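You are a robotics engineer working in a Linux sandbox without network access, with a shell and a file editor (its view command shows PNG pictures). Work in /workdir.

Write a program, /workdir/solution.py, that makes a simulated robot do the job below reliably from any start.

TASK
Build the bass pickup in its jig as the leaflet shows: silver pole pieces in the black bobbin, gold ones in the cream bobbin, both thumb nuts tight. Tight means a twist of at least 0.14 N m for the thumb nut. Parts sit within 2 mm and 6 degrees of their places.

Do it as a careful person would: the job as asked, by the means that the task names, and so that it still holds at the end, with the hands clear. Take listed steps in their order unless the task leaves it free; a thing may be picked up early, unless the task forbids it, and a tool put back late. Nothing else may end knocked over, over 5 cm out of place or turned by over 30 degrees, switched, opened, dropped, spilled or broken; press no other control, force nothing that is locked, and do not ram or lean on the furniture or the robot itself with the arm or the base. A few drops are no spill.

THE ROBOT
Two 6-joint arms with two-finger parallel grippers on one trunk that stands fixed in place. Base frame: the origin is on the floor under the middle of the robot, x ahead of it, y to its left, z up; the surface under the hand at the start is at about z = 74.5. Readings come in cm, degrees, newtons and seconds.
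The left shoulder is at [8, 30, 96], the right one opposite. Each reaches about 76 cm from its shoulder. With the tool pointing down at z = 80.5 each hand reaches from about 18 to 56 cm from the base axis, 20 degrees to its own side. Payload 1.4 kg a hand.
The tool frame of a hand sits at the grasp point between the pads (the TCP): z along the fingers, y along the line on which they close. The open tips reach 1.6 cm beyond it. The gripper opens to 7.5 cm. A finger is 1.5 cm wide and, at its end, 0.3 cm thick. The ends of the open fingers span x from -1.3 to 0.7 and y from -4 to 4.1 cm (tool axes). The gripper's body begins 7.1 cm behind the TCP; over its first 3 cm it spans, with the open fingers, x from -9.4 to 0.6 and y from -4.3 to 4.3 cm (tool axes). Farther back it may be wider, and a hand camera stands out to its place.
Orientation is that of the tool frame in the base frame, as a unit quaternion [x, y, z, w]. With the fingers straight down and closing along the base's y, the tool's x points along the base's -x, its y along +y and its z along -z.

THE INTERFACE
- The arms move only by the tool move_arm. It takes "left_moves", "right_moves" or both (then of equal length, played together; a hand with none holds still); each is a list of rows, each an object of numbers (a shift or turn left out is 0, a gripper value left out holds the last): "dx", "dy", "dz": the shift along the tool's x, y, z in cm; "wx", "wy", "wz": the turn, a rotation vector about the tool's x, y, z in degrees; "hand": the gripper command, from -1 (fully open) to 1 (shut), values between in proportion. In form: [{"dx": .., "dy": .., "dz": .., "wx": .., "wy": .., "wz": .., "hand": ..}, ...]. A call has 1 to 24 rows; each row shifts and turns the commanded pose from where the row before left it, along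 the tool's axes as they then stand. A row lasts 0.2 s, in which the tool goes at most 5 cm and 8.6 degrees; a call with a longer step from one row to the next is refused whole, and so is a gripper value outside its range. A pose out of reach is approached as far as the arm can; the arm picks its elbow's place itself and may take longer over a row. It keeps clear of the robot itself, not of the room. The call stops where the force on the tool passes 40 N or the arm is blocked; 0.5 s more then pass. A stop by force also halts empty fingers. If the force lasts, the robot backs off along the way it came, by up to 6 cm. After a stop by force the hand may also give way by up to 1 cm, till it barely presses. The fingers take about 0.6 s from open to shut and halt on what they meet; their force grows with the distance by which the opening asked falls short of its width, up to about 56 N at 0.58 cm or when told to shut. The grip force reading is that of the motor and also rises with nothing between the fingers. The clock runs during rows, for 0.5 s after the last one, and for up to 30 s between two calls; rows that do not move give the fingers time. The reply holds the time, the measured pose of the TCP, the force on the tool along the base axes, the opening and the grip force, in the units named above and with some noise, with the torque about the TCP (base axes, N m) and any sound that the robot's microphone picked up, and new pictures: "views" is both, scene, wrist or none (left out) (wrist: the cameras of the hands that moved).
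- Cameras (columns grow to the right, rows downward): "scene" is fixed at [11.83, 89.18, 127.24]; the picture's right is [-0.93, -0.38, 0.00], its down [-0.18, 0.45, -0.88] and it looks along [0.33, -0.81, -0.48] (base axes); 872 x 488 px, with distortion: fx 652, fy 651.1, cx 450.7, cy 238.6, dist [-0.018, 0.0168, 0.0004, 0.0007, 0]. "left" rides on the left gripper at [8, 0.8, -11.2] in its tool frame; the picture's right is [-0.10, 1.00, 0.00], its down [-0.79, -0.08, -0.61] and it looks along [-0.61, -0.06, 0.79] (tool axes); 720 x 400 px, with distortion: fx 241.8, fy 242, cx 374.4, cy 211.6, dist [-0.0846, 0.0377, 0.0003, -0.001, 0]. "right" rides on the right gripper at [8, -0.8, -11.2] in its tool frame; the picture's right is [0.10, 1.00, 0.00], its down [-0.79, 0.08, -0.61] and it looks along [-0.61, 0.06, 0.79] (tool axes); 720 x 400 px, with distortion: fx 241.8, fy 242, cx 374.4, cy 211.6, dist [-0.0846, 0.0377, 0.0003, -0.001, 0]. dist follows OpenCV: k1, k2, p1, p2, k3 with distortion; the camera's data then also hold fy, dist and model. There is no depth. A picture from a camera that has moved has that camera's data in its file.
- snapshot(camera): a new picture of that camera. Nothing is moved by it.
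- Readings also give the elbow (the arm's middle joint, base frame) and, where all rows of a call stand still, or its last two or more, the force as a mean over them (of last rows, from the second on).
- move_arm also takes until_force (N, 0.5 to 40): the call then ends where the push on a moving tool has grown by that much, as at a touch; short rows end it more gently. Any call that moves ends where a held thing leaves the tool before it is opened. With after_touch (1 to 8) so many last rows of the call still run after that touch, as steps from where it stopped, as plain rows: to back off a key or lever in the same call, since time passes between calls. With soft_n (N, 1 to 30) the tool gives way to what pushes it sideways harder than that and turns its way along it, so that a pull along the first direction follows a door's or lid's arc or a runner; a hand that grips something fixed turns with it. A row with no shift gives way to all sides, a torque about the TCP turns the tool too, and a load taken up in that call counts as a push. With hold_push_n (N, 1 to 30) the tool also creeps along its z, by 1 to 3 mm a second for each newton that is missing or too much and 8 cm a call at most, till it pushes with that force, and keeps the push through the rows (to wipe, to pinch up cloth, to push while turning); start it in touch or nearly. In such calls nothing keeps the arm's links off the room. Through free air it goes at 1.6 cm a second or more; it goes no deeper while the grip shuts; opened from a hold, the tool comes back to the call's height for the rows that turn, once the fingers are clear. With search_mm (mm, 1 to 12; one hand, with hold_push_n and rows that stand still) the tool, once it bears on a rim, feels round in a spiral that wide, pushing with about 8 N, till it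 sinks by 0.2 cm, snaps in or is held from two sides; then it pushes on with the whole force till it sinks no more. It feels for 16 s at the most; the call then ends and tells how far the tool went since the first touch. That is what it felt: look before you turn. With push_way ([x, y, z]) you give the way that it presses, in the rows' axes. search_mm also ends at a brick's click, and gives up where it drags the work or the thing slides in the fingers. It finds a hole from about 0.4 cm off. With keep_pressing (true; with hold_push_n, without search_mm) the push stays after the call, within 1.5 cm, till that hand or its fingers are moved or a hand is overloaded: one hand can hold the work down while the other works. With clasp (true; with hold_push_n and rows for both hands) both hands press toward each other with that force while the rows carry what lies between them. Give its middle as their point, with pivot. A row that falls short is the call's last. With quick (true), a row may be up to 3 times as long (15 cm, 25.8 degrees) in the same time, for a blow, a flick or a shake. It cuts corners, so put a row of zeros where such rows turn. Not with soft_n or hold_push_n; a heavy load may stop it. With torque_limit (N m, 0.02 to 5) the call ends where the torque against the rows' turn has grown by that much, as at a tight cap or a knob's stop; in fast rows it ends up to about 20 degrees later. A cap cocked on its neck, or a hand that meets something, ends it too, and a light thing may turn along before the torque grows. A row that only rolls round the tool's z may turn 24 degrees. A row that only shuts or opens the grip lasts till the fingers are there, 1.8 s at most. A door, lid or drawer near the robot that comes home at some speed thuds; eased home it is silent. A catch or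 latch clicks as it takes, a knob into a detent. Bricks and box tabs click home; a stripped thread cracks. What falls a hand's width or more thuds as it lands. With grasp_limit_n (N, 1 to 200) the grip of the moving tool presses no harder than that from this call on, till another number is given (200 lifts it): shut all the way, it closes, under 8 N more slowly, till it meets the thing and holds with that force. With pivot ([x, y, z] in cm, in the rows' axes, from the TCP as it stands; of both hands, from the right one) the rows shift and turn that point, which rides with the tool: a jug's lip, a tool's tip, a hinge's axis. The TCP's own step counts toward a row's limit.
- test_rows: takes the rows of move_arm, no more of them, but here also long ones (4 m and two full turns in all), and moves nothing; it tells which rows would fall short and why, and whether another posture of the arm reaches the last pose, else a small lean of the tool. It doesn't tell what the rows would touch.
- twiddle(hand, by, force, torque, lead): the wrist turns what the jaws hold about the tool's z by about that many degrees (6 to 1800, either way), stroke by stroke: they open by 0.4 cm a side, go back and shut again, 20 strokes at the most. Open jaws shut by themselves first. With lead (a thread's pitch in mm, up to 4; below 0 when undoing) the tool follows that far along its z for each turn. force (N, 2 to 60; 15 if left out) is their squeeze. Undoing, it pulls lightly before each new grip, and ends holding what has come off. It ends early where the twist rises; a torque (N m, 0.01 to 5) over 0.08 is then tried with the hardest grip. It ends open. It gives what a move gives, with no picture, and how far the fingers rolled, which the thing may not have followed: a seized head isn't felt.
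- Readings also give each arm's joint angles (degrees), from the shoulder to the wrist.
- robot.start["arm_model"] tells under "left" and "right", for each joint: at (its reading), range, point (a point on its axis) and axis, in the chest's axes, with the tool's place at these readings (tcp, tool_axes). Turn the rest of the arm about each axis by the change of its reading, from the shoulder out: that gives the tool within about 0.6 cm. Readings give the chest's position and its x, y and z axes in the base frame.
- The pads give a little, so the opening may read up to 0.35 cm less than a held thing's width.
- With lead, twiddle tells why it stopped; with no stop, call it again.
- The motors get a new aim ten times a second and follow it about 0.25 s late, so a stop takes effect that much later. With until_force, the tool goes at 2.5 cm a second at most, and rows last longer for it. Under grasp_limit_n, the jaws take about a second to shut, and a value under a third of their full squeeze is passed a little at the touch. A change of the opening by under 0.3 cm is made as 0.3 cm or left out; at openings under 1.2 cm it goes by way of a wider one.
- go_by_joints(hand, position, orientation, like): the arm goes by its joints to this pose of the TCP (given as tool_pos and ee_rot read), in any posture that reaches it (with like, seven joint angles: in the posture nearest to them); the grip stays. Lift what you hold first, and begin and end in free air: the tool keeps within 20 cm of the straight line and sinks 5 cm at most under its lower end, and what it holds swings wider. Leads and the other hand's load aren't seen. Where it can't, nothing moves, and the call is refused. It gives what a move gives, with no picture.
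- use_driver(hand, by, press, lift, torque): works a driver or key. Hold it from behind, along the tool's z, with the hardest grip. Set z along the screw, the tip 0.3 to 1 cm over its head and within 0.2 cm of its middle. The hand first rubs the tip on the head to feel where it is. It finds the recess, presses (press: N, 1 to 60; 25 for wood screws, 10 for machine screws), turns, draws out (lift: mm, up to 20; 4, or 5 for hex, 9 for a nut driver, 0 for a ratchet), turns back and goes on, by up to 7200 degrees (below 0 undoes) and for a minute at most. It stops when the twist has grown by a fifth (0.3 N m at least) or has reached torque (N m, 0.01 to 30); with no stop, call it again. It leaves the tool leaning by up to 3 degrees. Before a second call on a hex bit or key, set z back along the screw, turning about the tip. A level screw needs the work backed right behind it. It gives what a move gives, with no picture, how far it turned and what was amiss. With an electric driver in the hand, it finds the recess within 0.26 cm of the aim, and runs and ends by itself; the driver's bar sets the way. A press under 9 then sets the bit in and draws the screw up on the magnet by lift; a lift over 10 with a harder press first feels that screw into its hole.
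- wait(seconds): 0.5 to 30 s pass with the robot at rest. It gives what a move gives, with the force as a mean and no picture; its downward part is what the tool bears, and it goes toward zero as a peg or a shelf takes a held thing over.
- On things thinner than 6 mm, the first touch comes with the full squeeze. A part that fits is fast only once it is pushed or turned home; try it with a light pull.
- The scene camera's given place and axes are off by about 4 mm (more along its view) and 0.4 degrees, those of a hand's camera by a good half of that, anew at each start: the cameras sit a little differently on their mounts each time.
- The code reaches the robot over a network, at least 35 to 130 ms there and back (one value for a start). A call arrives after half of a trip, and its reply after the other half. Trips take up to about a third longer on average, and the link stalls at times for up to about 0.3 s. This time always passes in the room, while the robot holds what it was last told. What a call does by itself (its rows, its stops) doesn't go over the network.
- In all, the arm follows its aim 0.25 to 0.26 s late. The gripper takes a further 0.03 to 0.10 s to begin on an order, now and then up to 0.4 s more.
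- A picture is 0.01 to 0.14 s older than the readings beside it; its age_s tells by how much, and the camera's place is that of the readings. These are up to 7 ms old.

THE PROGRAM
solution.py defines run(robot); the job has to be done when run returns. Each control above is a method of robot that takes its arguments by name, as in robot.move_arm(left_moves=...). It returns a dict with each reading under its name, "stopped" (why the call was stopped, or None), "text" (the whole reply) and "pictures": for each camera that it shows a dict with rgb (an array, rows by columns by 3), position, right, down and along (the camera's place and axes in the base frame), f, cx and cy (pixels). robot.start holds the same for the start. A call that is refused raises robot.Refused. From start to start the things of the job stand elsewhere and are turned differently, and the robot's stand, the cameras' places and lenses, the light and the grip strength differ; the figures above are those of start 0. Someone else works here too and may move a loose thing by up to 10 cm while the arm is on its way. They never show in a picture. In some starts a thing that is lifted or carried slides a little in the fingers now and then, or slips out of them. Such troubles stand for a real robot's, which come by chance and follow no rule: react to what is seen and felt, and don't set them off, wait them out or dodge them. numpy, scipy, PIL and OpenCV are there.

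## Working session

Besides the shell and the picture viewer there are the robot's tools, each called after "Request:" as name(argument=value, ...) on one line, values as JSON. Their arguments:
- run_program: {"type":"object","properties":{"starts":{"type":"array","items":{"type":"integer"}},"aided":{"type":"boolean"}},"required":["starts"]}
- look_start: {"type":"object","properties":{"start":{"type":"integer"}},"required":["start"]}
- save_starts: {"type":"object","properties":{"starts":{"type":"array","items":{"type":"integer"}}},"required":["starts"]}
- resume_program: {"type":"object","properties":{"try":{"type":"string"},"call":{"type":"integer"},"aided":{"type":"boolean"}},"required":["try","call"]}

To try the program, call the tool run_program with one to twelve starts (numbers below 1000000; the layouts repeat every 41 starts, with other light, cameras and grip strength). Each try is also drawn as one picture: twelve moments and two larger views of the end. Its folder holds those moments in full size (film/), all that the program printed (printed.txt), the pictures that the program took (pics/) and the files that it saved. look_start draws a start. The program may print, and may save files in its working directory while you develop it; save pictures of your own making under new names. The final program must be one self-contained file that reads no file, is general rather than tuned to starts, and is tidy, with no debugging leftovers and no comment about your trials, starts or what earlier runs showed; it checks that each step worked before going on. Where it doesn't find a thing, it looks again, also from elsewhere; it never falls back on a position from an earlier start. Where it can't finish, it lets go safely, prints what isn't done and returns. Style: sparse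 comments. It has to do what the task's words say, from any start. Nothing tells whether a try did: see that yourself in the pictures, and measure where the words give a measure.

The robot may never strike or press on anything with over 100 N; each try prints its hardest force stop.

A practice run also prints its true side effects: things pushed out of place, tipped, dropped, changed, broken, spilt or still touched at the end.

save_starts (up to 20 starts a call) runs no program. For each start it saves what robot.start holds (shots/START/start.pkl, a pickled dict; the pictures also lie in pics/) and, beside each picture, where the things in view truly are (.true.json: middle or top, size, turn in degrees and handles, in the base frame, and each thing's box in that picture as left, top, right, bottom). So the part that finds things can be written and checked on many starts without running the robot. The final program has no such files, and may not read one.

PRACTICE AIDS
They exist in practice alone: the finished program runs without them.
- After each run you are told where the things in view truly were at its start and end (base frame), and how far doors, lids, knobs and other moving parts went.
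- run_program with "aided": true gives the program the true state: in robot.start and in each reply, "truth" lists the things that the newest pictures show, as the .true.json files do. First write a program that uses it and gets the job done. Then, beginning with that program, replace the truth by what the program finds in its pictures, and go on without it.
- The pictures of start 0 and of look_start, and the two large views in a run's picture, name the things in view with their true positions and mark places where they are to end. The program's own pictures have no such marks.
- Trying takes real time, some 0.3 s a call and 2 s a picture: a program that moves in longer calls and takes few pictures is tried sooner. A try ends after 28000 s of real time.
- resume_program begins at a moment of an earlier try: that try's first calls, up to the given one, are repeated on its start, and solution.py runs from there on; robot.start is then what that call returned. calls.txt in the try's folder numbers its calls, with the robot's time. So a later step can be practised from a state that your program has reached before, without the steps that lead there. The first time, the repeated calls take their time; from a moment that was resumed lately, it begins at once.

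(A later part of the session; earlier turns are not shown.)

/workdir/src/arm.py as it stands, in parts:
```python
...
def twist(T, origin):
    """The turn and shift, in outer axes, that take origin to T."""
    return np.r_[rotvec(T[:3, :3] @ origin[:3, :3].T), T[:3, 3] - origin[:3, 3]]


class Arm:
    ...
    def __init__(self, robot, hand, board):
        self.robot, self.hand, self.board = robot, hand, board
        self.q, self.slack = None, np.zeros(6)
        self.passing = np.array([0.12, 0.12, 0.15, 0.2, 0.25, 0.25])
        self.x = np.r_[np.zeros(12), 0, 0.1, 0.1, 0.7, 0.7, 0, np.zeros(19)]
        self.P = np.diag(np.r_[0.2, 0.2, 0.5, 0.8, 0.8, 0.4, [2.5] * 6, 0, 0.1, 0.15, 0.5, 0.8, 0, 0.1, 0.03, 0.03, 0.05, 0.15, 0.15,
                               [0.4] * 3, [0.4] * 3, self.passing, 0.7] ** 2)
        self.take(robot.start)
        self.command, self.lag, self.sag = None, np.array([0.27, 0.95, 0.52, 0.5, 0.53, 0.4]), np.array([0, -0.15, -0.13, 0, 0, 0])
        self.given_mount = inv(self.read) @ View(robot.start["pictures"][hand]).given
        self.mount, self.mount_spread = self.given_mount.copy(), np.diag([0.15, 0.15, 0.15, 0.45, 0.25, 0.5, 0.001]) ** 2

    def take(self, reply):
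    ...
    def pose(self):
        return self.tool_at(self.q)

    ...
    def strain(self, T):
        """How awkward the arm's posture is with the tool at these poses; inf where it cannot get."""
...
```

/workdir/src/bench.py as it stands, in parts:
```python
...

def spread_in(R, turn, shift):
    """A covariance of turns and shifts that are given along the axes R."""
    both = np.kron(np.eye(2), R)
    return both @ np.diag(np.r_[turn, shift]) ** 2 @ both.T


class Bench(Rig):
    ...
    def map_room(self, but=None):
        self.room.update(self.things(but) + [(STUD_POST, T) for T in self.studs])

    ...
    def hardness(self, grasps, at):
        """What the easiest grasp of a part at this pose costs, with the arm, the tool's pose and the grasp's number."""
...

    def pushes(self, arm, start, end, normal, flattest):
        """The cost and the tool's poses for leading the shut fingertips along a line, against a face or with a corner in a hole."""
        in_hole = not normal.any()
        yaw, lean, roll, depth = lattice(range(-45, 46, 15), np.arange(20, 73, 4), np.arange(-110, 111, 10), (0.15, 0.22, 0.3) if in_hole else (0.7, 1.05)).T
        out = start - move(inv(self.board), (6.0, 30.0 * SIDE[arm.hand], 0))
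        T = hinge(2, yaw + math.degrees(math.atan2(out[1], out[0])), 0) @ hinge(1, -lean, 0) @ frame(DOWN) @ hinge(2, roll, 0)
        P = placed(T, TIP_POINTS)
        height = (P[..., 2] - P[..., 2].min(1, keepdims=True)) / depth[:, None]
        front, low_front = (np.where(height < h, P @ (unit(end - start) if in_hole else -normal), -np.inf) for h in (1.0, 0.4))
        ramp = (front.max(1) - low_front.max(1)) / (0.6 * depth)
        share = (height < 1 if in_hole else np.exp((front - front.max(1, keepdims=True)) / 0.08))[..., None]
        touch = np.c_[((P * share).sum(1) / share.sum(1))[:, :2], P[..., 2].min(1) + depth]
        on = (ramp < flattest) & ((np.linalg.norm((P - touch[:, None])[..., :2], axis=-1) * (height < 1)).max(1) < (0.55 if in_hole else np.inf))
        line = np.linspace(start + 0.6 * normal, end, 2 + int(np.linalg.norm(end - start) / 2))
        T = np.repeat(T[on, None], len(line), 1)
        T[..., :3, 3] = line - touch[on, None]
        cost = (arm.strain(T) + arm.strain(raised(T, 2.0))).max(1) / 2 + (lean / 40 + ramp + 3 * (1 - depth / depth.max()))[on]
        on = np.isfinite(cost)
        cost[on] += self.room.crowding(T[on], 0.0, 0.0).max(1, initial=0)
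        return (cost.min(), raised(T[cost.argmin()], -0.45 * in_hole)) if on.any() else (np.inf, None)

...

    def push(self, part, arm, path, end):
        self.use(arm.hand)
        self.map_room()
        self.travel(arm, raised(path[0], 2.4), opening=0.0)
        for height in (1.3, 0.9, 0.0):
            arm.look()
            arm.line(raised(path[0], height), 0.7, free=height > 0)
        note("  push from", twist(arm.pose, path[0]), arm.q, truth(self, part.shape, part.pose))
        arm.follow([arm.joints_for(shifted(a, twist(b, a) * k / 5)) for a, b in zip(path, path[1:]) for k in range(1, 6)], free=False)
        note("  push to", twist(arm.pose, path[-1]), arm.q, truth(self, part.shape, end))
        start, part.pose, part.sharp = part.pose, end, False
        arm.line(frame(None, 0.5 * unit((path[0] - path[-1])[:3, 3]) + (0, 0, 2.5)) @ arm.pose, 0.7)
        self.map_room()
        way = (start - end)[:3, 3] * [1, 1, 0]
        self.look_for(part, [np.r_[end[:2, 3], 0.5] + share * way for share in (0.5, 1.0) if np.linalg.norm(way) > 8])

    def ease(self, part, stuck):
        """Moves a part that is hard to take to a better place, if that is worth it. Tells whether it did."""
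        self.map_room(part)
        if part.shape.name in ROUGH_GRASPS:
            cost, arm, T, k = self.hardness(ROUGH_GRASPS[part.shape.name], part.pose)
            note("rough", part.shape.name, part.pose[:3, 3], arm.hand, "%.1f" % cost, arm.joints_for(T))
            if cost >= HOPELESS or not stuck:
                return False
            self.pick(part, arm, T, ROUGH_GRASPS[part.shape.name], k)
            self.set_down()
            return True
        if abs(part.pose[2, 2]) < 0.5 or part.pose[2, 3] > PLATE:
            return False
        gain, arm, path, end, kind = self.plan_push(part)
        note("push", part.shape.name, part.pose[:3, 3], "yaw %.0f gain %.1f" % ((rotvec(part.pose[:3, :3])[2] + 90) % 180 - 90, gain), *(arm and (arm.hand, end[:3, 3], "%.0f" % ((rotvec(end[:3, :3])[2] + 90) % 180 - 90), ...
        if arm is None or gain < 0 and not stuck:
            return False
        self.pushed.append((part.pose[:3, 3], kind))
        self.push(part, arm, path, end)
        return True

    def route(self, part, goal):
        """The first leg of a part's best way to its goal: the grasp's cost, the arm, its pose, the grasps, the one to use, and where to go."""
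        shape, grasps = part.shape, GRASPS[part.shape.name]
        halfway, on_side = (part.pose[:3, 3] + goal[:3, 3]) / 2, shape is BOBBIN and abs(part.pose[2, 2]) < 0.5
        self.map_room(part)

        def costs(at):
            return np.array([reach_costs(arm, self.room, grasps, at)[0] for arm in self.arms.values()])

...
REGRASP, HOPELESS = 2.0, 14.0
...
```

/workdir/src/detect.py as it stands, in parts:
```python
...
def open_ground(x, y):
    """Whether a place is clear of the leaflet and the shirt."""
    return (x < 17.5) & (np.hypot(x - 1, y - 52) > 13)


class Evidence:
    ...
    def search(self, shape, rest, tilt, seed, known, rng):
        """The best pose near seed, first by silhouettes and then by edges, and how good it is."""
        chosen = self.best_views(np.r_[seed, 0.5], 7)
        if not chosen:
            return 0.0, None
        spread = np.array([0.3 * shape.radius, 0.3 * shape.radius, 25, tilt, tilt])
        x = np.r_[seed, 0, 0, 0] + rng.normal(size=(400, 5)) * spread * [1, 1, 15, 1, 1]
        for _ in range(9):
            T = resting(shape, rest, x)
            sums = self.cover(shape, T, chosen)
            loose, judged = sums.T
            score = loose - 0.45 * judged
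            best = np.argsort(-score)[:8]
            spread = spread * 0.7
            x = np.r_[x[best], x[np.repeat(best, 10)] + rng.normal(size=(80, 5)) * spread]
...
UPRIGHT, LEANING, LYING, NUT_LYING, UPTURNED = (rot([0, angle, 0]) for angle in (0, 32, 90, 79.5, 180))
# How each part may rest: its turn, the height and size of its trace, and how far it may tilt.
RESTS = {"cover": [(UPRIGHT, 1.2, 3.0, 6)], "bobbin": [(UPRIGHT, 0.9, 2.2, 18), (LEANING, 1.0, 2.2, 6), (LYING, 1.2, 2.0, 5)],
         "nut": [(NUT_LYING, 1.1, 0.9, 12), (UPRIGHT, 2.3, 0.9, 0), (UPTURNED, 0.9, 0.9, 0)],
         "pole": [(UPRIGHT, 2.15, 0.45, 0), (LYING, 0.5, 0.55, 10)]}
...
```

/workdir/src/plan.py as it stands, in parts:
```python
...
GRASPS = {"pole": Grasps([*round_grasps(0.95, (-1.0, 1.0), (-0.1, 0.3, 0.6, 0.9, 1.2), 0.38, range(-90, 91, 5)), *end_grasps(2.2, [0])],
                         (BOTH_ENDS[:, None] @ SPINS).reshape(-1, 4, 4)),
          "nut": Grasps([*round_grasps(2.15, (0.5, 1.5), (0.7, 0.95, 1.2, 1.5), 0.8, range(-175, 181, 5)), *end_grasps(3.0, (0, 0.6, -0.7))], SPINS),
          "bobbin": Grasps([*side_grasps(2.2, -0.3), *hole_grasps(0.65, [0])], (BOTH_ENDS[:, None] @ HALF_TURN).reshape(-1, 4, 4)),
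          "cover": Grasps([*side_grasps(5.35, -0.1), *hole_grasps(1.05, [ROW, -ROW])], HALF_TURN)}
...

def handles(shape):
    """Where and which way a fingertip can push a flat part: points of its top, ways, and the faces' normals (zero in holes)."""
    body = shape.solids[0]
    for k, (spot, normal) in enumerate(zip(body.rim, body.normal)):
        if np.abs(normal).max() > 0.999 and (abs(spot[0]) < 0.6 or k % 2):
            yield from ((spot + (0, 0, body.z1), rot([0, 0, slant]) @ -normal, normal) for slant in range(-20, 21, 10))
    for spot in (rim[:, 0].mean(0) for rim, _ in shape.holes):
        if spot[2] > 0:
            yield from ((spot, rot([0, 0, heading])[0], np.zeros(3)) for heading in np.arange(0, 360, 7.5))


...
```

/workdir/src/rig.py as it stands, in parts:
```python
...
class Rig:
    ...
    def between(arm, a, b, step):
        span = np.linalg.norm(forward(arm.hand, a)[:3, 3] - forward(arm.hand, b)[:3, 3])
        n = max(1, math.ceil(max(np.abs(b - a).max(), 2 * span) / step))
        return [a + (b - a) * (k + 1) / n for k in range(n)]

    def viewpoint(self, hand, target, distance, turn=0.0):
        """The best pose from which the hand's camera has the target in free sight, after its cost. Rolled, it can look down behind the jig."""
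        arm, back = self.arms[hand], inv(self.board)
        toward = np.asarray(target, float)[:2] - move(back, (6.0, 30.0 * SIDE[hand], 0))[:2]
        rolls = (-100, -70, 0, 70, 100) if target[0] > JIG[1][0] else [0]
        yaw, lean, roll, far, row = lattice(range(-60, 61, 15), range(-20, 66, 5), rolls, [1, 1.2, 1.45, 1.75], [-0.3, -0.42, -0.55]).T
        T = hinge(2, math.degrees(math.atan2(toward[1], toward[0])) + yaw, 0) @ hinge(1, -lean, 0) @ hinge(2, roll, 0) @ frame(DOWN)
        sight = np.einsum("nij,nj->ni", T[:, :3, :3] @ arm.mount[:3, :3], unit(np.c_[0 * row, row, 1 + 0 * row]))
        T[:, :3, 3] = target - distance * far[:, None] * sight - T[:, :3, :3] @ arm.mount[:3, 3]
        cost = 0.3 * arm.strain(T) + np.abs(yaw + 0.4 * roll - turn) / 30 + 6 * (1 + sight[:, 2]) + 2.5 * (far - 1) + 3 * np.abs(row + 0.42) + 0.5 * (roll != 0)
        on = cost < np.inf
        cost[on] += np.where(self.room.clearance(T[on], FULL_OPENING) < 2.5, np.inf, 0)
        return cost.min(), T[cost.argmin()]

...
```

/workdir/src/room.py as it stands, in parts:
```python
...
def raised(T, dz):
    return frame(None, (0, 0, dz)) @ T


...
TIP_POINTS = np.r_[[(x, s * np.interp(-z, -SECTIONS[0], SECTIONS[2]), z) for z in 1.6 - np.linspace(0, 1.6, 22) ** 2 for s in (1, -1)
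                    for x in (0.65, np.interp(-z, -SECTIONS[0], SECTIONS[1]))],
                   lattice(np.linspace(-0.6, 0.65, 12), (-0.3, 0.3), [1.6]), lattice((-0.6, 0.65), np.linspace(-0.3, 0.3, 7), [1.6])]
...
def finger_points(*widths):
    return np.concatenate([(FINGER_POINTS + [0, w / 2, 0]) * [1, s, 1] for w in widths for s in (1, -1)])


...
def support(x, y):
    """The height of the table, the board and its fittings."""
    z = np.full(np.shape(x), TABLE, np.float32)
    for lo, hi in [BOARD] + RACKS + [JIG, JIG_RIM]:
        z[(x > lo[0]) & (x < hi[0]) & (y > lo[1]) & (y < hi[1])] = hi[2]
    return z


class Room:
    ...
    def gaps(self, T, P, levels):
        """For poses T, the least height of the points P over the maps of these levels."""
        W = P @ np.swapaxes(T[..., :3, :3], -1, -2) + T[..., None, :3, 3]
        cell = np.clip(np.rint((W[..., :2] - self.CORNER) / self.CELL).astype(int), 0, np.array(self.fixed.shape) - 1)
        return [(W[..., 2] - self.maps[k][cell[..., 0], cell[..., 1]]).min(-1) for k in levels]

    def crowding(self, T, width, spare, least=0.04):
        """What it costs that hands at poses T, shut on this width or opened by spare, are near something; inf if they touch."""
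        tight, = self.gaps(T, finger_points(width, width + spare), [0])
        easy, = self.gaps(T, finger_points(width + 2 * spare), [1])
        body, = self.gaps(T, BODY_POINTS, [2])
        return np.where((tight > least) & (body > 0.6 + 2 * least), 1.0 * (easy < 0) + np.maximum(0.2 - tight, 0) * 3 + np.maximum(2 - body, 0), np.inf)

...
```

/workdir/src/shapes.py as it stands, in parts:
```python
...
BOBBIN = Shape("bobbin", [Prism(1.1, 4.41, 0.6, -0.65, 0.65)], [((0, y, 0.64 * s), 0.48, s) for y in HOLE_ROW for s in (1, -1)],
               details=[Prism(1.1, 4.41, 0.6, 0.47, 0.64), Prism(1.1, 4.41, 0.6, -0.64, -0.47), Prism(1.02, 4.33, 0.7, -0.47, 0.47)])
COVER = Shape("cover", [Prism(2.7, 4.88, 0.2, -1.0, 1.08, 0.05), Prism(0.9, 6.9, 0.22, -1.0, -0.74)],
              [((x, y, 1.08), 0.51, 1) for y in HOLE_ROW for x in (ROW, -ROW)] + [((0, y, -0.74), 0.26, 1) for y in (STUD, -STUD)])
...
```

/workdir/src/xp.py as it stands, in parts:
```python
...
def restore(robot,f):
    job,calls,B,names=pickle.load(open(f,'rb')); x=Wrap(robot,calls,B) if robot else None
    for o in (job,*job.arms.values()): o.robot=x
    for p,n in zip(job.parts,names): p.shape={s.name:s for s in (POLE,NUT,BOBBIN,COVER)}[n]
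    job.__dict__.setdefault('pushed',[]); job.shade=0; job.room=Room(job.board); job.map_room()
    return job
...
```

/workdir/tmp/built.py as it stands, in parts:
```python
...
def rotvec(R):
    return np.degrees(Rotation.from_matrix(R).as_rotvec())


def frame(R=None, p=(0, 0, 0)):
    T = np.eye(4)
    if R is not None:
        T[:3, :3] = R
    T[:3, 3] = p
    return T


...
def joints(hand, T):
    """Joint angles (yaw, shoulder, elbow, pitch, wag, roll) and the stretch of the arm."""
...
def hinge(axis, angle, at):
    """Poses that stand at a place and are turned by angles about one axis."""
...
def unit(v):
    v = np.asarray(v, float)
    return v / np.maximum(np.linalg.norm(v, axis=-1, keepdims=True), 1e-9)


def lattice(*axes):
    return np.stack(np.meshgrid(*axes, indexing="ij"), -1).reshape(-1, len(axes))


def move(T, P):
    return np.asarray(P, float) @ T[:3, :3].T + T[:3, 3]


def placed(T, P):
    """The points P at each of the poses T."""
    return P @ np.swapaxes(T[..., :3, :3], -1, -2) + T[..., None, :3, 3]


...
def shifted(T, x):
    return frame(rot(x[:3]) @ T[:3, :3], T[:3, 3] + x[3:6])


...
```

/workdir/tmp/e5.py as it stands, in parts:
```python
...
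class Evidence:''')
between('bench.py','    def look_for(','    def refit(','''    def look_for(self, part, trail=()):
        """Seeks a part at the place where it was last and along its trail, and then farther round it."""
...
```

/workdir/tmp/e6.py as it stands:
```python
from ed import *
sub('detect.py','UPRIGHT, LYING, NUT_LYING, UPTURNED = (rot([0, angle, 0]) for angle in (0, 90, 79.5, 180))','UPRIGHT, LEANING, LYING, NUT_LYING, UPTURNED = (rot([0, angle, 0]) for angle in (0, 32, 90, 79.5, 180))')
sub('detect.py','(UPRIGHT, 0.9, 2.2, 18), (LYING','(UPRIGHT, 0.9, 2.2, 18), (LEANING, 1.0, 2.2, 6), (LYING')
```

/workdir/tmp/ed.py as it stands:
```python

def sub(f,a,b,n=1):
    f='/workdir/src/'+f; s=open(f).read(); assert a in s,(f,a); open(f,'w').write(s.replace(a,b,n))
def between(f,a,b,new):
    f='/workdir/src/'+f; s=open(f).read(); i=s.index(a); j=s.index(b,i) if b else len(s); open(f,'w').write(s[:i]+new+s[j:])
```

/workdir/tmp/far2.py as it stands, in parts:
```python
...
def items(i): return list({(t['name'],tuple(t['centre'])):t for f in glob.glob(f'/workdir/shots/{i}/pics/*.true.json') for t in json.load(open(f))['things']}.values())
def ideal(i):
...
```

```bash
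cd /workdir/tmp; cat > e7.py <<'EOF'
from ed import *
sub('detect.py','(LEANING, 1.0, 2.2, 6), (LYING','(LEANING, 1.0, 2.2, 6), (LEANING.T, 1.0, 2.2, 6), (LYING')
sub('detect.py','spread * [1, 1, 15, 1, 1]','spread * [1, 1, 2.4 if shape is BOBBIN else 15, 1, 1]')
sub('detect.py','''RESTS = {"cover": [(UPRIGHT, 1.2, 3.0, 6)], "bobbin"''','''RESTS = {"cover": [(UPRIGHT, 1.2, 3.0, 6)],
         "bobbin"''')
sub('detect.py','return (x < 17.5) & (np.hypot','return ((x < 17.5) | (np.abs(y) > 30)) & (np.hypot')
sub('room.py','for w in widths for s','for w in set(widths) for s')
between('plan.py','def handles(',None,'''def pushers(in_hole):
    """Poses of the shut fingers that push along x, with a flat side or with a corner in a hole, and their costs. The origin is at the part's top."""
    headings, depths = (range(0, 360, 15), (0.15, 0.22, 0.3)) if in_hole else ((90, -90), (0.7, 1.0))
    heading, lean, roll, depth = lattice(headings, range(36, 65, 4), range(-110, 111, 10), depths).T
    T = hinge(2, heading, 0) @ hinge(1, -lean, 0) @ frame(DOWN) @ hinge(2, roll, 0)
    P = placed(T, TIP_POINTS)
    height = (P[..., 2] - P[..., 2].min(1, keepdims=True)) / depth[:, None]
    front, low_front = (np.where(height < h, P[..., 0], -np.inf) for h in (1.0, 0.4))
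    ramp = (front.max(1) - low_front.max(1)) / (0.6 * depth)
    share = (height < 1 if in_hole else np.exp((front - front.max(1, keepdims=True)) / 0.08))[..., None]
    T[:, :3, 3] = -np.c_[((P * share).sum(1) / share.sum(1))[:, :2], P[..., 2].min(1) + depth]
    width = (np.linalg.norm(placed(T, TIP_POINTS)[..., :2], axis=-1) * (height < 1)).max(1)
    cost = lean / 40 + 2 * ramp + 3 * (1 - depth / depth.max())
    order = [k for k in np.argsort(cost) if (ramp[k] < 1 and width[k] < 0.55 if in_hole else ramp[k] < 0.2)]
    _, first = np.unique(np.c_[heading, lean, np.round(roll / 90), depth * (not in_hole)][order], axis=0, return_index=True)
    return T[order][first], cost[order][first]


PUSHERS = {in_hole: pushers(in_hole) for in_hole in (False, True)}


def slide(shape, turn, fingers, spots, normals):
    """The places and turns, all as complex numbers, of a flat part that fingers push along x; without normals the spots are holes."""
    place, inertia, track = 0 * turn, (0.55 * shape.radius) ** 2, []
    for k, finger in enumerate(np.linspace(fingers[0], fingers[-1], 6 * len(fingers) - 5)):
        P = (place - finger)[:, None] + turn[:, None] * spots
        depth = np.where((np.abs(P.imag) < 0.7) & (P.real > -0.6), np.maximum(-P.real, 0), 0)
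        across = 1j * turn * spots[depth.argmax(1)]
        inward, friction = (1, np.pi) if normals is None else (-turn * normals[depth.argmax(1)], 0.45)
        force = 1 - across * across.real / (inertia + np.abs(across) ** 2)
        force = inward * np.exp(1j * np.angle(force / inward).clip(-friction, friction))
        spin = (force * across.conj()).real / inertia
        amount = depth.max(1) * np.real(inward) / np.maximum(((force + spin * across) / inward).real, 0.1)
        place, turn = place + amount * force, turn * np.exp(1j * amount * spin)
        track += [(place, turn)] * (k % 6 == 0)
    return np.array(track).transpose(1, 2, 0)


def slides(room, shape, T, in_hole):
    """Lines along which a flat part can be pushed. Gives, step by step, the frames on them, the part's poses and the risks."""
    T = max(T @ GRASPS[shape.name].alike, key=lambda T: T[2, 2])
    body, holes = shape.solids[0], np.array([rim[:, 0].mean(0) for rim, _ in shape.holes if rim[0, 0, 2] > 0])
    foot = shape.points[shape.points[:, 2] < body.z0 + 0.01]
    level, flat = move(T, foot)[:, 2].min(), np.array([1, 1j, 0])
    heading, lane = lattice(range(0, 360, 10), range(len(holes)) if in_hole else np.arange(-4.5, 4.6, 0.75)).T
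    turn = np.exp(1j * (math.atan2(-T[0, 1], T[1, 1]) - np.radians(heading)))
    if in_hole:
        spots, normals, start = holes @ flat, None, turn * (holes @ flat)[lane]
    else:
        spots, normals = body.rim @ flat, body.normal @ flat
        P = turn[:, None] * spots
        start = 1j * lane + np.where(np.abs(P.imag - lane[:, None]) < 1.5, P.real, 0).min(1) - 0.6
    fingers = start + np.arange(11)[:, None] * (2.0 if in_hole else 1.0)
    (place, turned), (other_place, other_turn) = (slide(shape, turn, fingers + miss, spots, normals) for miss in (0.15j, -0.15j))
    ways = hinge(2, heading[:, None], (*T[:2, 3], level - body.z0))
    frames = ways @ hinge(2, 0 * place.real, np.dstack([fingers.T.real, fingers.T.imag, 0 * place.real + body.z1]))
    poses = ways @ hinge(2, np.angle(turned, deg=True), np.dstack([place.real, place.imag, 0 * place.real]))
    if in_hole:
        frames[:, 0, :3, 3] = move(T, holes[lane])
    feet = [foot - inset * unit(foot * [4, 1, 0]) for inset in (0.3, 0.5, 0.7, 0.9)]
    core = next((P for P in feet if room.gaps(poses[0, 0], P, [0])[0] > -0.3), feet[-1])
    blocked = (room.gaps(poses, core, [0])[0] < -0.3) | (support(poses[..., 0, 3], poses[..., 1, 3]) < level - 0.3)
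    risk = np.maximum.accumulate(np.where(blocked, np.inf, 1.5 * (room.gaps(poses, foot, [2])[0] < -1.1)), 1)
    risk += 0.04 * np.abs(place) + 0.6 * (np.abs(place - other_place) + 3 * np.abs(turned - other_turn))
    return frames, poses, np.where(np.abs(place) + 3 * np.abs(turned - turn[:, None]) > 1.2, risk, np.inf)
''')
between('bench.py','    def pushes(','    def push(self','''    def pushes(self, shape, at):
        """The pushes that the arms can give a part at this pose: their costs, the new poses, and each one's arm, path and kind."""
        found = []
        # A corner in a hole presses the part down, and felt then holds it fast.
        for in_hole in (False, True)[:1 + int(support(*at[:2, 3]) < 0)]:
            frames, poses, risks = slides(self.room, shape, at, in_hole)
            fingers, efforts = PUSHERS[in_hole]
            for arm, line in ((arm, line) for arm in self.arms.values() for line in np.flatnonzero(np.isfinite(risks).any(1))):
                T = frames[line] @ fingers[:, None]
                on = T[:, 0, :2, 2] @ unit(at[:2, 3] - arm.shoulder) > 0.65 * np.linalg.norm(T[:, 0, :2, 2], axis=1)
                if on.any():
                    T, cost = T[on], np.maximum.accumulate(arm.strain(T[on][:, ::2]), 1) + efforts[on, None]
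                    on = cost < np.inf
                    cost[on] += self.room.crowding(T[:, ::2][on], 0.0, 0.0)
                    cost = risks[line] + 0.3 * np.maximum.accumulate(cost, 1).repeat(2, 1)[:, 1:]
                    kind = np.r_[frames[line, 0, :2, 0], in_hole]
                    found += [(cost[:, k].min(), poses[line, k], (arm, raised(T[cost[:, k].argmin(), :k + 1], -0.45 * in_hole), poses[line, k], kind))
                              for k in np.flatnonzero(cost.min(0) < np.inf)]
        return found

    def remoteness(self, T):
        """A rough measure of how hard flat parts are to bring within reach: best is near, pointing at a shoulder and not behind the board."""
        out = T[..., None, :2, 3] - [arm.shoulder for arm in self.arms.values()]
        far = (np.linalg.norm(out, axis=-1) + 3 * np.abs(unit(out) @ T[..., :2, :1])[..., 0]).min(-1)
        x, y = T[..., 0, 3], T[..., 1, 3]
        return 0.7 * (far.clip(60, None) + (x > 10) * (support(x, y) < 0) * np.maximum(36 - np.abs(y), 0))

    def plan_push(self, part):
        """Looks some pushes ahead for a way to where a flat part is easier to take. Gives the gain and the first push."""
        grasps, beam, best = GRASPS[part.shape.name], [(0.0, part.pose, None)], (np.inf, None)
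        failed = [kind for place, kind in self.pushed if np.linalg.norm(place - part.pose[:3, 3]) < 1.5]
        for _ in range(4):
            options = [(cost + 1 + more + 4 * sum(first is None and np.linalg.norm(push[3] - kind) < 0.6 for kind in failed), end, first or push)
                       for cost, at, first in beam for more, end, push in self.pushes(part.shape, at)]
            if not options:
                break
            ends = np.array([end for _, end, _ in options])
            costs = np.array([cost for cost, _, _ in options]) + self.remoteness(ends)
            marks = np.c_[ends[:, :2, 3], 3 * np.linalg.matrix_power(ends[:, :2, :2], 2)[:, 0]]
            chosen = distinct(marks, np.argsort(costs), 1.0, 150)
            hard = np.array([self.hardness(grasps, ends[k])[0] for k in chosen])
            order = np.argsort(costs[chosen] + hard)
            beam = [options[k] for k in distinct(marks, chosen[order], 2.5, 5)]
            note("   beam", len(options), *["%.1f" % v for v in (costs[chosen[order[0]]], hard[order[0]])], *[np.r_[T[:2, 3], (rotvec(T[:3, :3])[2] + 90) % 180 - 90].round() for _, T, _ in beam])
            if best[0] > (costs[chosen] + hard).min() - 3 * (best[1] is not None and unsolved):
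                best, unsolved = ((costs[chosen] + hard).min(), beam[0][2]), hard[order[0]] >= HOPELESS
            if hard[order[0]] < 3:
                break
        return self.remoteness(part.pose) + self.hardness(grasps, part.pose)[0] - best[0], best[1]

''')
sub('bench.py','def spread_in(','''def distinct(marks, order, gap, count):
    """The first so many in this order whose marks lie apart."""
    chosen = []
    while len(order) and len(chosen) < count:
        chosen.append(order[0])
        order = order[np.linalg.norm(marks[order] - marks[order[0]], axis=1) > gap]
    return np.array(chosen)


def spread_in(''')
between('bench.py','        gain, arm, path, end, kind = self.plan_push','    def route','''        gain, push = self.plan_push(part)
        note("push", part.shape.name, part.pose[:3, 3], "yaw %.0f gain %.1f" % ((rotvec(part.pose[:3, :3])[2] + 90) % 180 - 90, gain), *(push and (push[0].hand, push[2][:3, 3], "%.0f" % ((rotvec(push[2][:3, :3])[2] + 90) % 180 - 90), push[1][0][2, :3], push[1][0][:2, 3], (push[1][-1] - push[1][0])[:2, 3], push[3][2]) or ()))
        if push is None or gain < 0 and not stuck:
            return False
        self.push(part, *push)
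        return True

''')
sub('bench.py','''    def push(self, part, arm, path, end):
''','''    def push(self, part, arm, path, end, kind):
        self.pushed.append((part.pose[:3, 3], kind))
''')
sub('bench.py','shifted(a, twist(b, a) * k / 5)) for a, b in zip(path, path[1:]) for k in range(1, 6)]','shifted(a, twist(b, a) * k / 3)) for a, b in zip(path, path[1:]) for k in (1, 2, 3)]')
sub('arm.py','''        self.q, self.slack = None, np.zeros(6)
''','''        self.shoulder = move(inv(board), (6.0, 30.0 * SIDE[hand], 0))[:2]
        self.q, self.slack = None, np.zeros(6)
''')
sub('rig.py','''        arm, back = self.arms[hand], inv(self.board)
        toward = np.asarray(target, float)[:2] - move(back, (6.0, 30.0 * SIDE[hand], 0))[:2]
''','''        arm = self.arms[hand]
        toward = target[:2] - arm.shoulder
''')
sub('xp.py',"job.shade=0;","job.shade=0; [setattr(a,'shoulder',move(inv(job.board),(6.,30*SIDE[h],0))[:2]) for h,a in job.arms.items()];")
EOF
python e7.py; cat > far3.py <<'EOF'
from far2 import *
import time
yaw=lambda T:round((rotvec(T[:3,:3])[2]+90)%180-90)
for i in map(int,sys.argv[1:]):
    j=ideal(i)
    for p in j.parts:
        if p.pose is None or p.shape not in(BOBBIN,COVER) or abs(p.pose[2,2])<.5: continue
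        j.map_room(p); g=GRASPS[p.shape.name]
        for n in range(6):
            c=j.hardness(g,p.pose)[0]
            if c<4.5: break
            t=time.time(); gain,push=j.plan_push(p); print(i,p.shape.name,p.pose[:3,3].round(1),'hard %.1f'%c,end=' ')
            if push is None: print('none'); break
            arm,path,end,kind=push
            q,s=joints(arm.hand,j.board@path[0]); print('gain %.1f'%gain,arm.hand,'->',end[:3,3].round(1),'yaw',yaw(p.pose),yaw(end),'lean %.0f roll %.0f wag %.0f str %.1f'%(np.degrees(np.arccos(-path[0][2,2])),q[5],q[4],s),'way',(path[-1]-path[0])[:2,3].round(1),kind[2],'hard %.1f'%j.hardness(g,end)[0],'%.0fs'%(time.time()-t),flush=True)
            if gain<-3: break
            p.pose=end
EOF
python -c "
import sys; sys.path.insert(0,'/workdir/src')
from plan import *
print([len(v[0]) for v in PUSHERS.values()])"; (timeout 550 python far3.py 6 25 27 38 18 > f1.txt 2>&1 &) ; timeout 550 python far3.py 4 33 19 23 > f2.txt 2>&1; sleep 5; cat f1.txt f2.txt | cut -c1-200
```

```text
[68, 417]
   beam 226 53.1 7.5 [10.  3. 61.] [10.  0. 56.] [11.  3. 37.] [ 12.  -2. -82.] [12.  1. 37.]
   beam 1320 54.8 6.4 [ 10.  -6. -77.] [10.  3. 76.] [ 10.  -3. -68.] [11.  5. 69.] [12.  9. 70.]
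   beam 2055 56.8 6.3 [ 10.  -7. -63.] [ 11.  -9. -71.] [ 10.  -5. -83.] [  9.  -3. -71.] [10.  6. 59.]
   beam 2141 59.3 5.1 [ 11. -14. -80.] [ 10.  -6. -76.] [ 11. -11. -80.] [  9.  -9. -51.] [10.  5. 72.]
6 bobbin [11.7  3.6  0.6] hard 14.0 gain 4.2 left -> [10.2  3.2  0.6] yaw 18 61 lean 48 roll 77 wag -15 str 47.8 way [-3.  -5.2] 0.0 hard 7.5 14s
   beam 340 50.4 7.4 [10.  3. 74.] [11.  5. 69.] [12.  8. 70.] [ 6. -4. 12.] [13. 11. 70.]
   beam 1812 53.1 7.1 [11.  7. 69.] [10.  4. 66.] [ 10.  -6. -69.] [12. 10. 70.] [ 10.  -2. -84.]
   beam 2122 55.4 6.5 [10.  5. 59.] [11.  6. 84.] [12.  8. 69.] [ 10.  -5. -60.] [11.  3. 80.]
   beam 2206 58.5 4.5 [ 9.  9. 59.] [10.  6. 60.] [11. 10. 70.] [ 10.  -5. -73.] [ 10.  -7. -76.]
6 bobbin [10.2  3.2  0.6] hard 7.5 gain -1.7 left -> [10.4  2.6  0.6] yaw 61 74 lean 40 roll 96 wag 5 str 45.9 way [-0.3 -2. ] 0.0 hard 7.4 14s
   beam 297 51.3 7.4 [10.  4. 66.] [ 10.  -6. -69.] [12.  7. 70.] [ 10.  -2. -84.] [13.  9. 70.]
   beam 1839 54.2 6.7 [ 10.  -5. -60.] [10.  5. 60.] [11.  3. 80.] [  9.  -5. -87.] [12.  9. 70.]
   beam 1922 55.7 6.9 [ 10.  -5. -73.] [ 10.  -7. -76.] [10.  4. 66.] [ 11. -10. -70.] [12.  9. 70.]
   beam 2538 59.2 5.2 [ 11. -12. -80.] [10.  4. 80.] [ 10.  -6. -70.] [10.  6. 60.] [ 10.  -9. -81.]
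6 bobbin [10.4  2.6  0.6] hard 7.4 gain -2.4 right -> [10.4  3.5  0.6] yaw 74 66 lean 44 roll -101 wag -10 str 49.5 way [-0.3  2. ] 0.0 hard 7.4 15s
   beam 353 50.6 7.9 [11.  3. 80.] [11.  7. 71.] [12.  9. 70.] [ 7. -3. 26.] [11.  4. 51.]
   beam 1774 53.0 7.0 [10.  4. 66.] [12.  8. 71.] [11.  6. 85.] [10.  2. 73.] [10. 10. 49.]
   beam 2474 55.7 4.9 [10.  9. 72.] [11. 18. 80.] [10. 12. 78.] [11. 15. 71.] [10.  4. 80.]
   beam 4533 57.6 2.5 [ 6. 11. 57.] [  9.  27. -80.] [ 8. 13. 58.] [ 8. 14. 86.] [ 11.  25. -90.]
6 bobbin [10.4  3.5  0.6] hard 7.4 gain -2.6 left -> [10.6  2.9  0.6] yaw 66 80 lean 40 roll 96 wag 5 str 46.0 way [-0.3 -2. ] 0.0 hard 7.9 14s
   beam 1141 46.9 2.2 [  5. -13. -71.] [  7. -21.  31.] [  8. -17. -75.] [  8. -12. -63.] [  9. -24.  90.]
4 cover [  8.9 -15.    1. ] hard 6.1 gain 3.8 right -> [  5.3 -13.4   1. ] yaw 82 -71 lean 64 roll -78 wag 23 str 49.5 way [-5.   8.7] 0.0 hard 2.2 2s
   beam 147 60.6 14.0 [15. 26. -0.] [15. 22. -0.] [ 16.  24. -15.] [15. 18. -0.] [15. 14. -0.]
   beam 977 57.1 14.0 [15. 35. -0.] [15. 32. -0.] [15. 29. -0.] [15. 26.  4.] [15. 23. -9.]
   beam 812 51.9 0.5 [-1. 35. 82.] [ 3. 35. 85.] [ 6. 34. 80.] [  3.  33. -76.] [  8.  34. -83.]
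4 bobbin [15.4  9.6 -0.3] hard 14.0 gain 31.6 left -> [15.4 25.6 -0.3] yaw -1 0 lean 56 roll -70 wag 1 str 48.5 way [ 0. 16.] 1.0 hard 14.0 8s
   beam 233 54.1 14.0 [15. 35. -0.] [15. 32. -0.] [15. 29. -0.] [15. 25. -5.] [15. 22. -4.]
   beam 842 48.9 0.5 [-1. 35. 82.] [ 3. 35. 85.] [ 6. 34. 80.] [  3.  33. -76.] [  8.  34. -83.]
4 bobbin [15.4 25.6 -0.3] hard 14.0 gain 22.3 left -> [15.4 35.  -0.3] yaw 0 0 lean 48 roll -84 wag 7 str 49.1 way [ 0. 10.] 0.0 hard 14.0 5s
   beam 118 46.3 0.5 [-1. 35. 82.] [ 3. 35. 85.] [  6.  34. -88.] [  3.  33. -76.] [ 4. 36. 68.]
4 bobbin [15.4 35.  -0.3] hard 14.0 gain 18.8 left -> [-1.4 35.3 -0.3] yaw 0 82 lean 48 roll 72 wag 23 str 50.6 way [-19.7   3.5] 1.0 hard 0.5 1s
   beam 445 53.6 4.0 [ 12. -11.  13.] [ 12. -10.  37.] [ 10.   4. -19.] [  8.  -1. -15.] [13. -9. 14.]
   beam 1996 55.0 3.2 [10. -9. 22.] [  7. -10. -10.] [ 11. -20. -18.] [ 13. -21.  10.] [10. -6. 17.]
   beam 3511 55.7 1.0 [  7. -16.  -4.] [  7. -26. -59.] [  9. -18.   6.] [  9. -24. -68.] [  9. -29. -28.]
33 cover [12.4 -4.9  1. ] hard 14.0 gain 8.5 left -> [ 12.  -11.4   1. ] yaw -12 13 lean 52 roll 90 wag -0 str 49.8 way [-2.7 -7.5] 0.0 hard 4.0 10s
   beam 83 59.1 14.0 [15. 29. -1.] [15. 25. -1.] [15. 21. -2.] [16. 23. -9.] [15. 17. -3.]
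   beam 691 56.5 5.8 [15. 35. -0.] [14. 34. 32.] [ 15.  37. -12.] [15. 32. -0.] [ 16.  34. -22.]
   beam 550 51.9 0.3 [-5. 36. 89.] [-1. 36. 88.] [ 2. 34. 78.] [  6.  38. -70.] [  6.  34. -84.]
33 bobbin [14.7 13.3  0.3] hard 14.0 gain 28.6 left -> [14.8 25.3 -0.2] yaw -15 -1 lean 56 roll -69 wag 2 str 48.6 way [-0.4 12. ] 1.0 hard 14.0 9s
   beam 162 53.6 5.8 [15. 35. -0.] [14. 34. 32.] [ 15.  37. -12.] [15. 32. -0.] [ 16.  34. -22.]
   beam 550 49.0 0.3 [-5. 36. 89.] [-1. 36. 88.] [ 2. 34. 78.] [  6.  38. -70.] [  6.  34. -84.]
33 bobbin [14.8 25.3 -0.2] hard 14.0 gain 22.2 left -> [14.  33.8 -0.2] yaw -1 32 lean 48 roll -88 wag 2 str 49.0 way [1.7 9.8] 0.0 hard 14.0 6s
   beam 160 45.4 0.3 [-5. 36. 89.] [-1. 36. 88.] [ 2. 34. 78.] [  8.  34. -88.] [  4.  33. -78.]
33 bobbin [14.  33.8 -0.2] hard 14.0 gain 19.0 left -> [-4.6 36.2 -0.2] yaw 32 89 lean 48 roll -11 wag 10 str 49.1 way [-20.   0.] 1.0 hard 0.3 1s
   beam 139 50.0 0.9 [14. 36.  0.] [14. 32.  0.] [14. 28.  0.] [17. 33. -9.] [14. 24.  0.]
19 bobbin [14.3 15.6  0.3] hard 14.0 gain 25.0 left -> [14.3 35.6 -0.2] yaw 0 0 lean 44 roll 14 wag 13 str 50.2 way [-0.4 20. ] 1.0 hard 0.9 1s
   beam 84 63.2 14.0 [16. 23. -0.] [16. 19. -0.] [16. 15. -0.] [16. 11. -1.] [16.  7. -1.]
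   beam 1024 59.1 14.0 [16. 35. -0.] [16. 33.  0.] [16. 30. -0.] [15. 27.  4.] [15. 23.  4.]
   beam 815 54.1 0.5 [-1. 36. 82.] [ 3. 35. 85.] [  6.  33. -80.] [  2.  33. -86.] [ -2.  33. -88.]
23 bobbin [15.5  3.4 -0.3] hard 14.0 gain 34.9 left -> [15.6 23.4 -0.3] yaw -3 0 lean 56 roll -67 wag 4 str 50.0 way [ 0. 20.] 1.0 hard 14.0 8s
   beam 256 55.2 14.0 [16. 35. -0.] [16. 33.  0.] [16. 30. -0.] [15. 27.  4.] [16. 25. -3.]
   beam 848 50.2 0.5 [-1. 36. 82.] [ 3. 35. 85.] [  6.  33. -80.] [  2.  33. -86.] [ -2.  33. -88.]
23 bobbin [15.6 23.4 -0.3] hard 14.0 gain 22.6 left -> [15.7 35.4 -0.3] yaw 0 0 lean 56 roll -54 wag 22 str 50.5 way [ 0. 12.] 1.0 hard 14.0 5s
   beam 92 46.4 0.5 [-1. 36. 82.] [ 3. 35. 85.] [  6.  33. -80.] [  2.  33. -86.] [ -2.  33. -88.]
23 bobbin [15.7 35.4 -0.3] hard 14.0 gain 18.5 left -> [-1.2 35.7 -0.3] yaw 0 82 lean 48 roll 72 wag 22 str 50.9 way [-19.7   3.5] 1.0 hard 0.5 1s
```

```bash
cd /workdir/tmp; sleep 100; grep -v beam f1.txt | cut -c1-200; grep beam f1.txt | sed -n 25,60p | cut -c1-200
```

```text
6 bobbin [11.7  3.6  0.6] hard 14.0 gain 4.2 left -> [10.2  3.2  0.6] yaw 18 61 lean 48 roll 77 wag -15 str 47.8 way [-3.  -5.2] 0.0 hard 7.5 14s
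6 bobbin [10.2  3.2  0.6] hard 7.5 gain -1.7 left -> [10.4  2.6  0.6] yaw 61 74 lean 40 roll 96 wag 5 str 45.9 way [-0.3 -2. ] 0.0 hard 7.4 14s
6 bobbin [10.4  2.6  0.6] hard 7.4 gain -2.4 right -> [10.4  3.5  0.6] yaw 74 66 lean 44 roll -101 wag -10 str 49.5 way [-0.3  2. ] 0.0 hard 7.4 15s
6 bobbin [10.4  3.5  0.6] hard 7.4 gain -2.6 left -> [10.6  2.9  0.6] yaw 66 80 lean 40 roll 96 wag 5 str 46.0 way [-0.3 -2. ] 0.0 hard 7.9 14s
6 bobbin [10.6  2.9  0.6] hard 7.9 gain -1.5 right -> [10.3  4.4  0.6] yaw 80 66 lean 44 roll -92 wag -1 str 50.5 way [-1.   2.8] 0.0 hard 7.0 14s
6 bobbin [10.3  4.4  0.6] hard 7.0 gain -1.8 left -> [10.2  3.9  0.6] yaw 66 80 lean 44 roll 77 wag -12 str 47.4 way [-1.  -1.7] 0.0 hard 6.8 14s
25 bobbin [8.2 9.8 0.6] hard 14.0 gain -3.2 left -> [8.4 9.1 0.6] yaw -43 -57 lean 56 roll 97 wag 10 str 46.1 way [ 0. -3.] 0.0 hard 14.0 7s
27 bobbin [11.2 -0.9  0.6] hard 14.0 gain 12.0 right -> [7.6 6.  0.6] yaw 84 -34 lean 44 roll -89 wag 1 str 47.3 way [-3.4  9.4] 0.0 hard 0.7 2s
38 bobbin [12.7  2.9  0.6] hard 14.0 gain 12.4 left -> [10.8 -6.1  0.6] yaw -7 10 lean 44 roll 89 wag -1 str 48.2 way [-3.4 -9.4] 0.0 hard 2.2 1s
18 bobbin [ 9.7 10.9  0.6] hard 14.0 gain 8.9 left -> [ 9.9 15.2  0.6] yaw -68 -45 lean 44 roll -92 wag -2 str 48.1 way [5.  8.7] 0.0 hard 5.6 6s
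18 bobbin [ 9.9 15.2  0.6] hard 5.6 gain 3.3 left -> [ 6.9 10.6  0.6] yaw -45 71 lean 48 roll 89 wag -1 str 46.7 way [-1.6 -8.9] 0.0 hard 2.9 1s
   beam 46 53.9 14.0 [  8.   9. -57.] [  9.   6. -65.] [  9.   8. -24.] [ 10.   8. -85.]
   beam 179 57.7 14.0 [  8.   8. -62.] [  9.   7. -28.] [  8.   4. -12.] [  9.   5. -50.] [ 9.  7. 84.]
   beam 150 60.2 14.0 [  8.   5. -30.] [  9.   7. -55.] [  7.   3. -12.] [ 7. -1. -9.] [ 9.  7. 73.]
   beam 112 64.0 14.0 [  8.   4. -33.] [ 7.  1. -9.] [  9.   6. -66.] [ 9.  6. 85.] [  9.   4. -81.]
   beam 1300 48.9 0.7 [  8.   6. -34.] [ 7. -6. 32.] [ 10.  -5. -52.] [ 9. -9. 45.] [  8.   4. -12.]
   beam 619 48.3 2.2 [11. -6. 10.] [  8.   8. -26.] [11. -4. 33.] [ 12.  -4. -64.] [11. -3.  2.]
   beam 481 50.4 4.3 [ 9. 14. 65.] [ 8.  9. 65.] [ 9. 12. 88.] [ 10.  15. -45.] [11. 16. 86.]
   beam 3702 50.9 2.9 [ 7. 11. 71.] [  7.  13. -88.] [  7.  19. -85.] [10. 23. 80.] [10. 19. 80.]
   beam 559 47.8 2.9 [ 7. 11. 71.] [  7.  13. -88.] [  7.  19. -85.] [  9.  19. -25.] [10. 19. 77.]
```

```bash
cd /workdir/tmp; cat > e8.py <<'EOF'
from ed import *
between('bench.py','    def plan_push(','    def push(self','''    def plan_push(self, part):
        """Looks some pushes ahead for a way to where a flat part is easier to take. Gives the gain and the first push."""
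        grasps, beam, seen, plans = GRASPS[part.shape.name], [(0.0, part.pose, None)], [], []
        failed = [kind for place, kind in self.pushed if np.linalg.norm(place - part.pose[:3, 3]) < 1.5]
        for depth in range(10):
            seen += [at for _, at, _ in beam]
            options = [(cost + 1 + more + 4 * sum(first is None and np.linalg.norm(push[3] - kind) < 0.6 for kind in failed), end, first or push)
                       for cost, at, first in beam for more, end, push in self.pushes(part.shape, at)]
            ends = np.array([end for _, end, _ in options] + seen)
            marks = np.c_[ends[:, :2, 3], 3 * np.linalg.matrix_power(ends[:, :2, :2], 2)[:, 0]]
            costs = np.array([cost for cost, _, _ in options] + [-np.inf] * len(seen)) + self.remoteness(ends)
            chosen = np.array([k for k in distinct(marks, np.argsort(costs), 1.0, 150) if k < len(options)])
            if not len(chosen):
                break
            hard = np.array([self.hardness(grasps, ends[k])[0] for k in chosen])
            plans += [(h >= HOPELESS, costs[k] + h, options[k][2]) for k, h in zip(chosen, hard)]
            beam = [options[k] for k in distinct(marks, chosen[np.argsort(costs[chosen] + hard)], 2.5, 6)]
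            note("   beam", len(options), "%.1f %.1f" % ((costs[chosen] + hard).min(), hard.min()), *[np.r_[T[:2, 3], (rotvec(T[:3, :3])[2] + 90) % 180 - 90].round() for _, T, _ in beam])
            if hard.min() < (3 if depth < 2 else HOPELESS):
                break
        _, cost, push = min(plans, key=lambda plan: plan[:2], default=(True, np.inf, None))
        return self.remoteness(part.pose) + self.hardness(grasps, part.pose)[0] - cost, push

''')
EOF
python e8.py; sed -i 's/if gain<-3: break/if gain<0 and c<14: break/; s/range(6)/range(9)/' far3.py; (timeout 280 python far3.py 25 > f1.txt 2>&1 &) ; timeout 280 python far3.py 29 > f2.txt 2>&1; sleep 5; head -12 f1.txt | cut -c1-200; grep -v beam f1.txt; head -40 f2.txt | cut -c1-200
```

```text
   beam 420 60.7 6.2 [ 11. -26. -13.] [ 11. -23.   3.] [ 12. -18.  23.] [ 11. -14.  35.] [ 12. -15.  15.] [ 11. -11.  29.]
   beam 2721 59.5 2.9 [  8. -23. -10.] [  9. -18.  14.] [ 10. -21.   0.] [ 10. -25.  -7.] [  9. -15.  16.] [  9. -30. -61.]
29 cover [ 11.9 -17.5   1. ] hard 14.0 gain 6.1 right -> [ 10.9 -25.8   1. ] yaw 18 -13 lean 52 roll 86 wag -5 str 50.6 way [ 1.7 -9.8] 0.0 hard 6.2 6s
   beam 716 55.6 2.9 [  8. -23. -10.] [  9. -18.  14.] [ 10. -21.   0.] [ 10. -25.  -7.] [  9. -31. -25.] [  9. -30. -61.]
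29 cover [ 10.9 -25.8   1. ] hard 6.2 gain 1.2 right -> [  7.9 -23.    1. ] yaw -13 -10 lean 64 roll -79 wag 22 str 50.9 way [-1.7  9.8] 0.0 hard 2.9 1s
29 bobbin [14.3 17.7  0.4] hard 14.0 none
```

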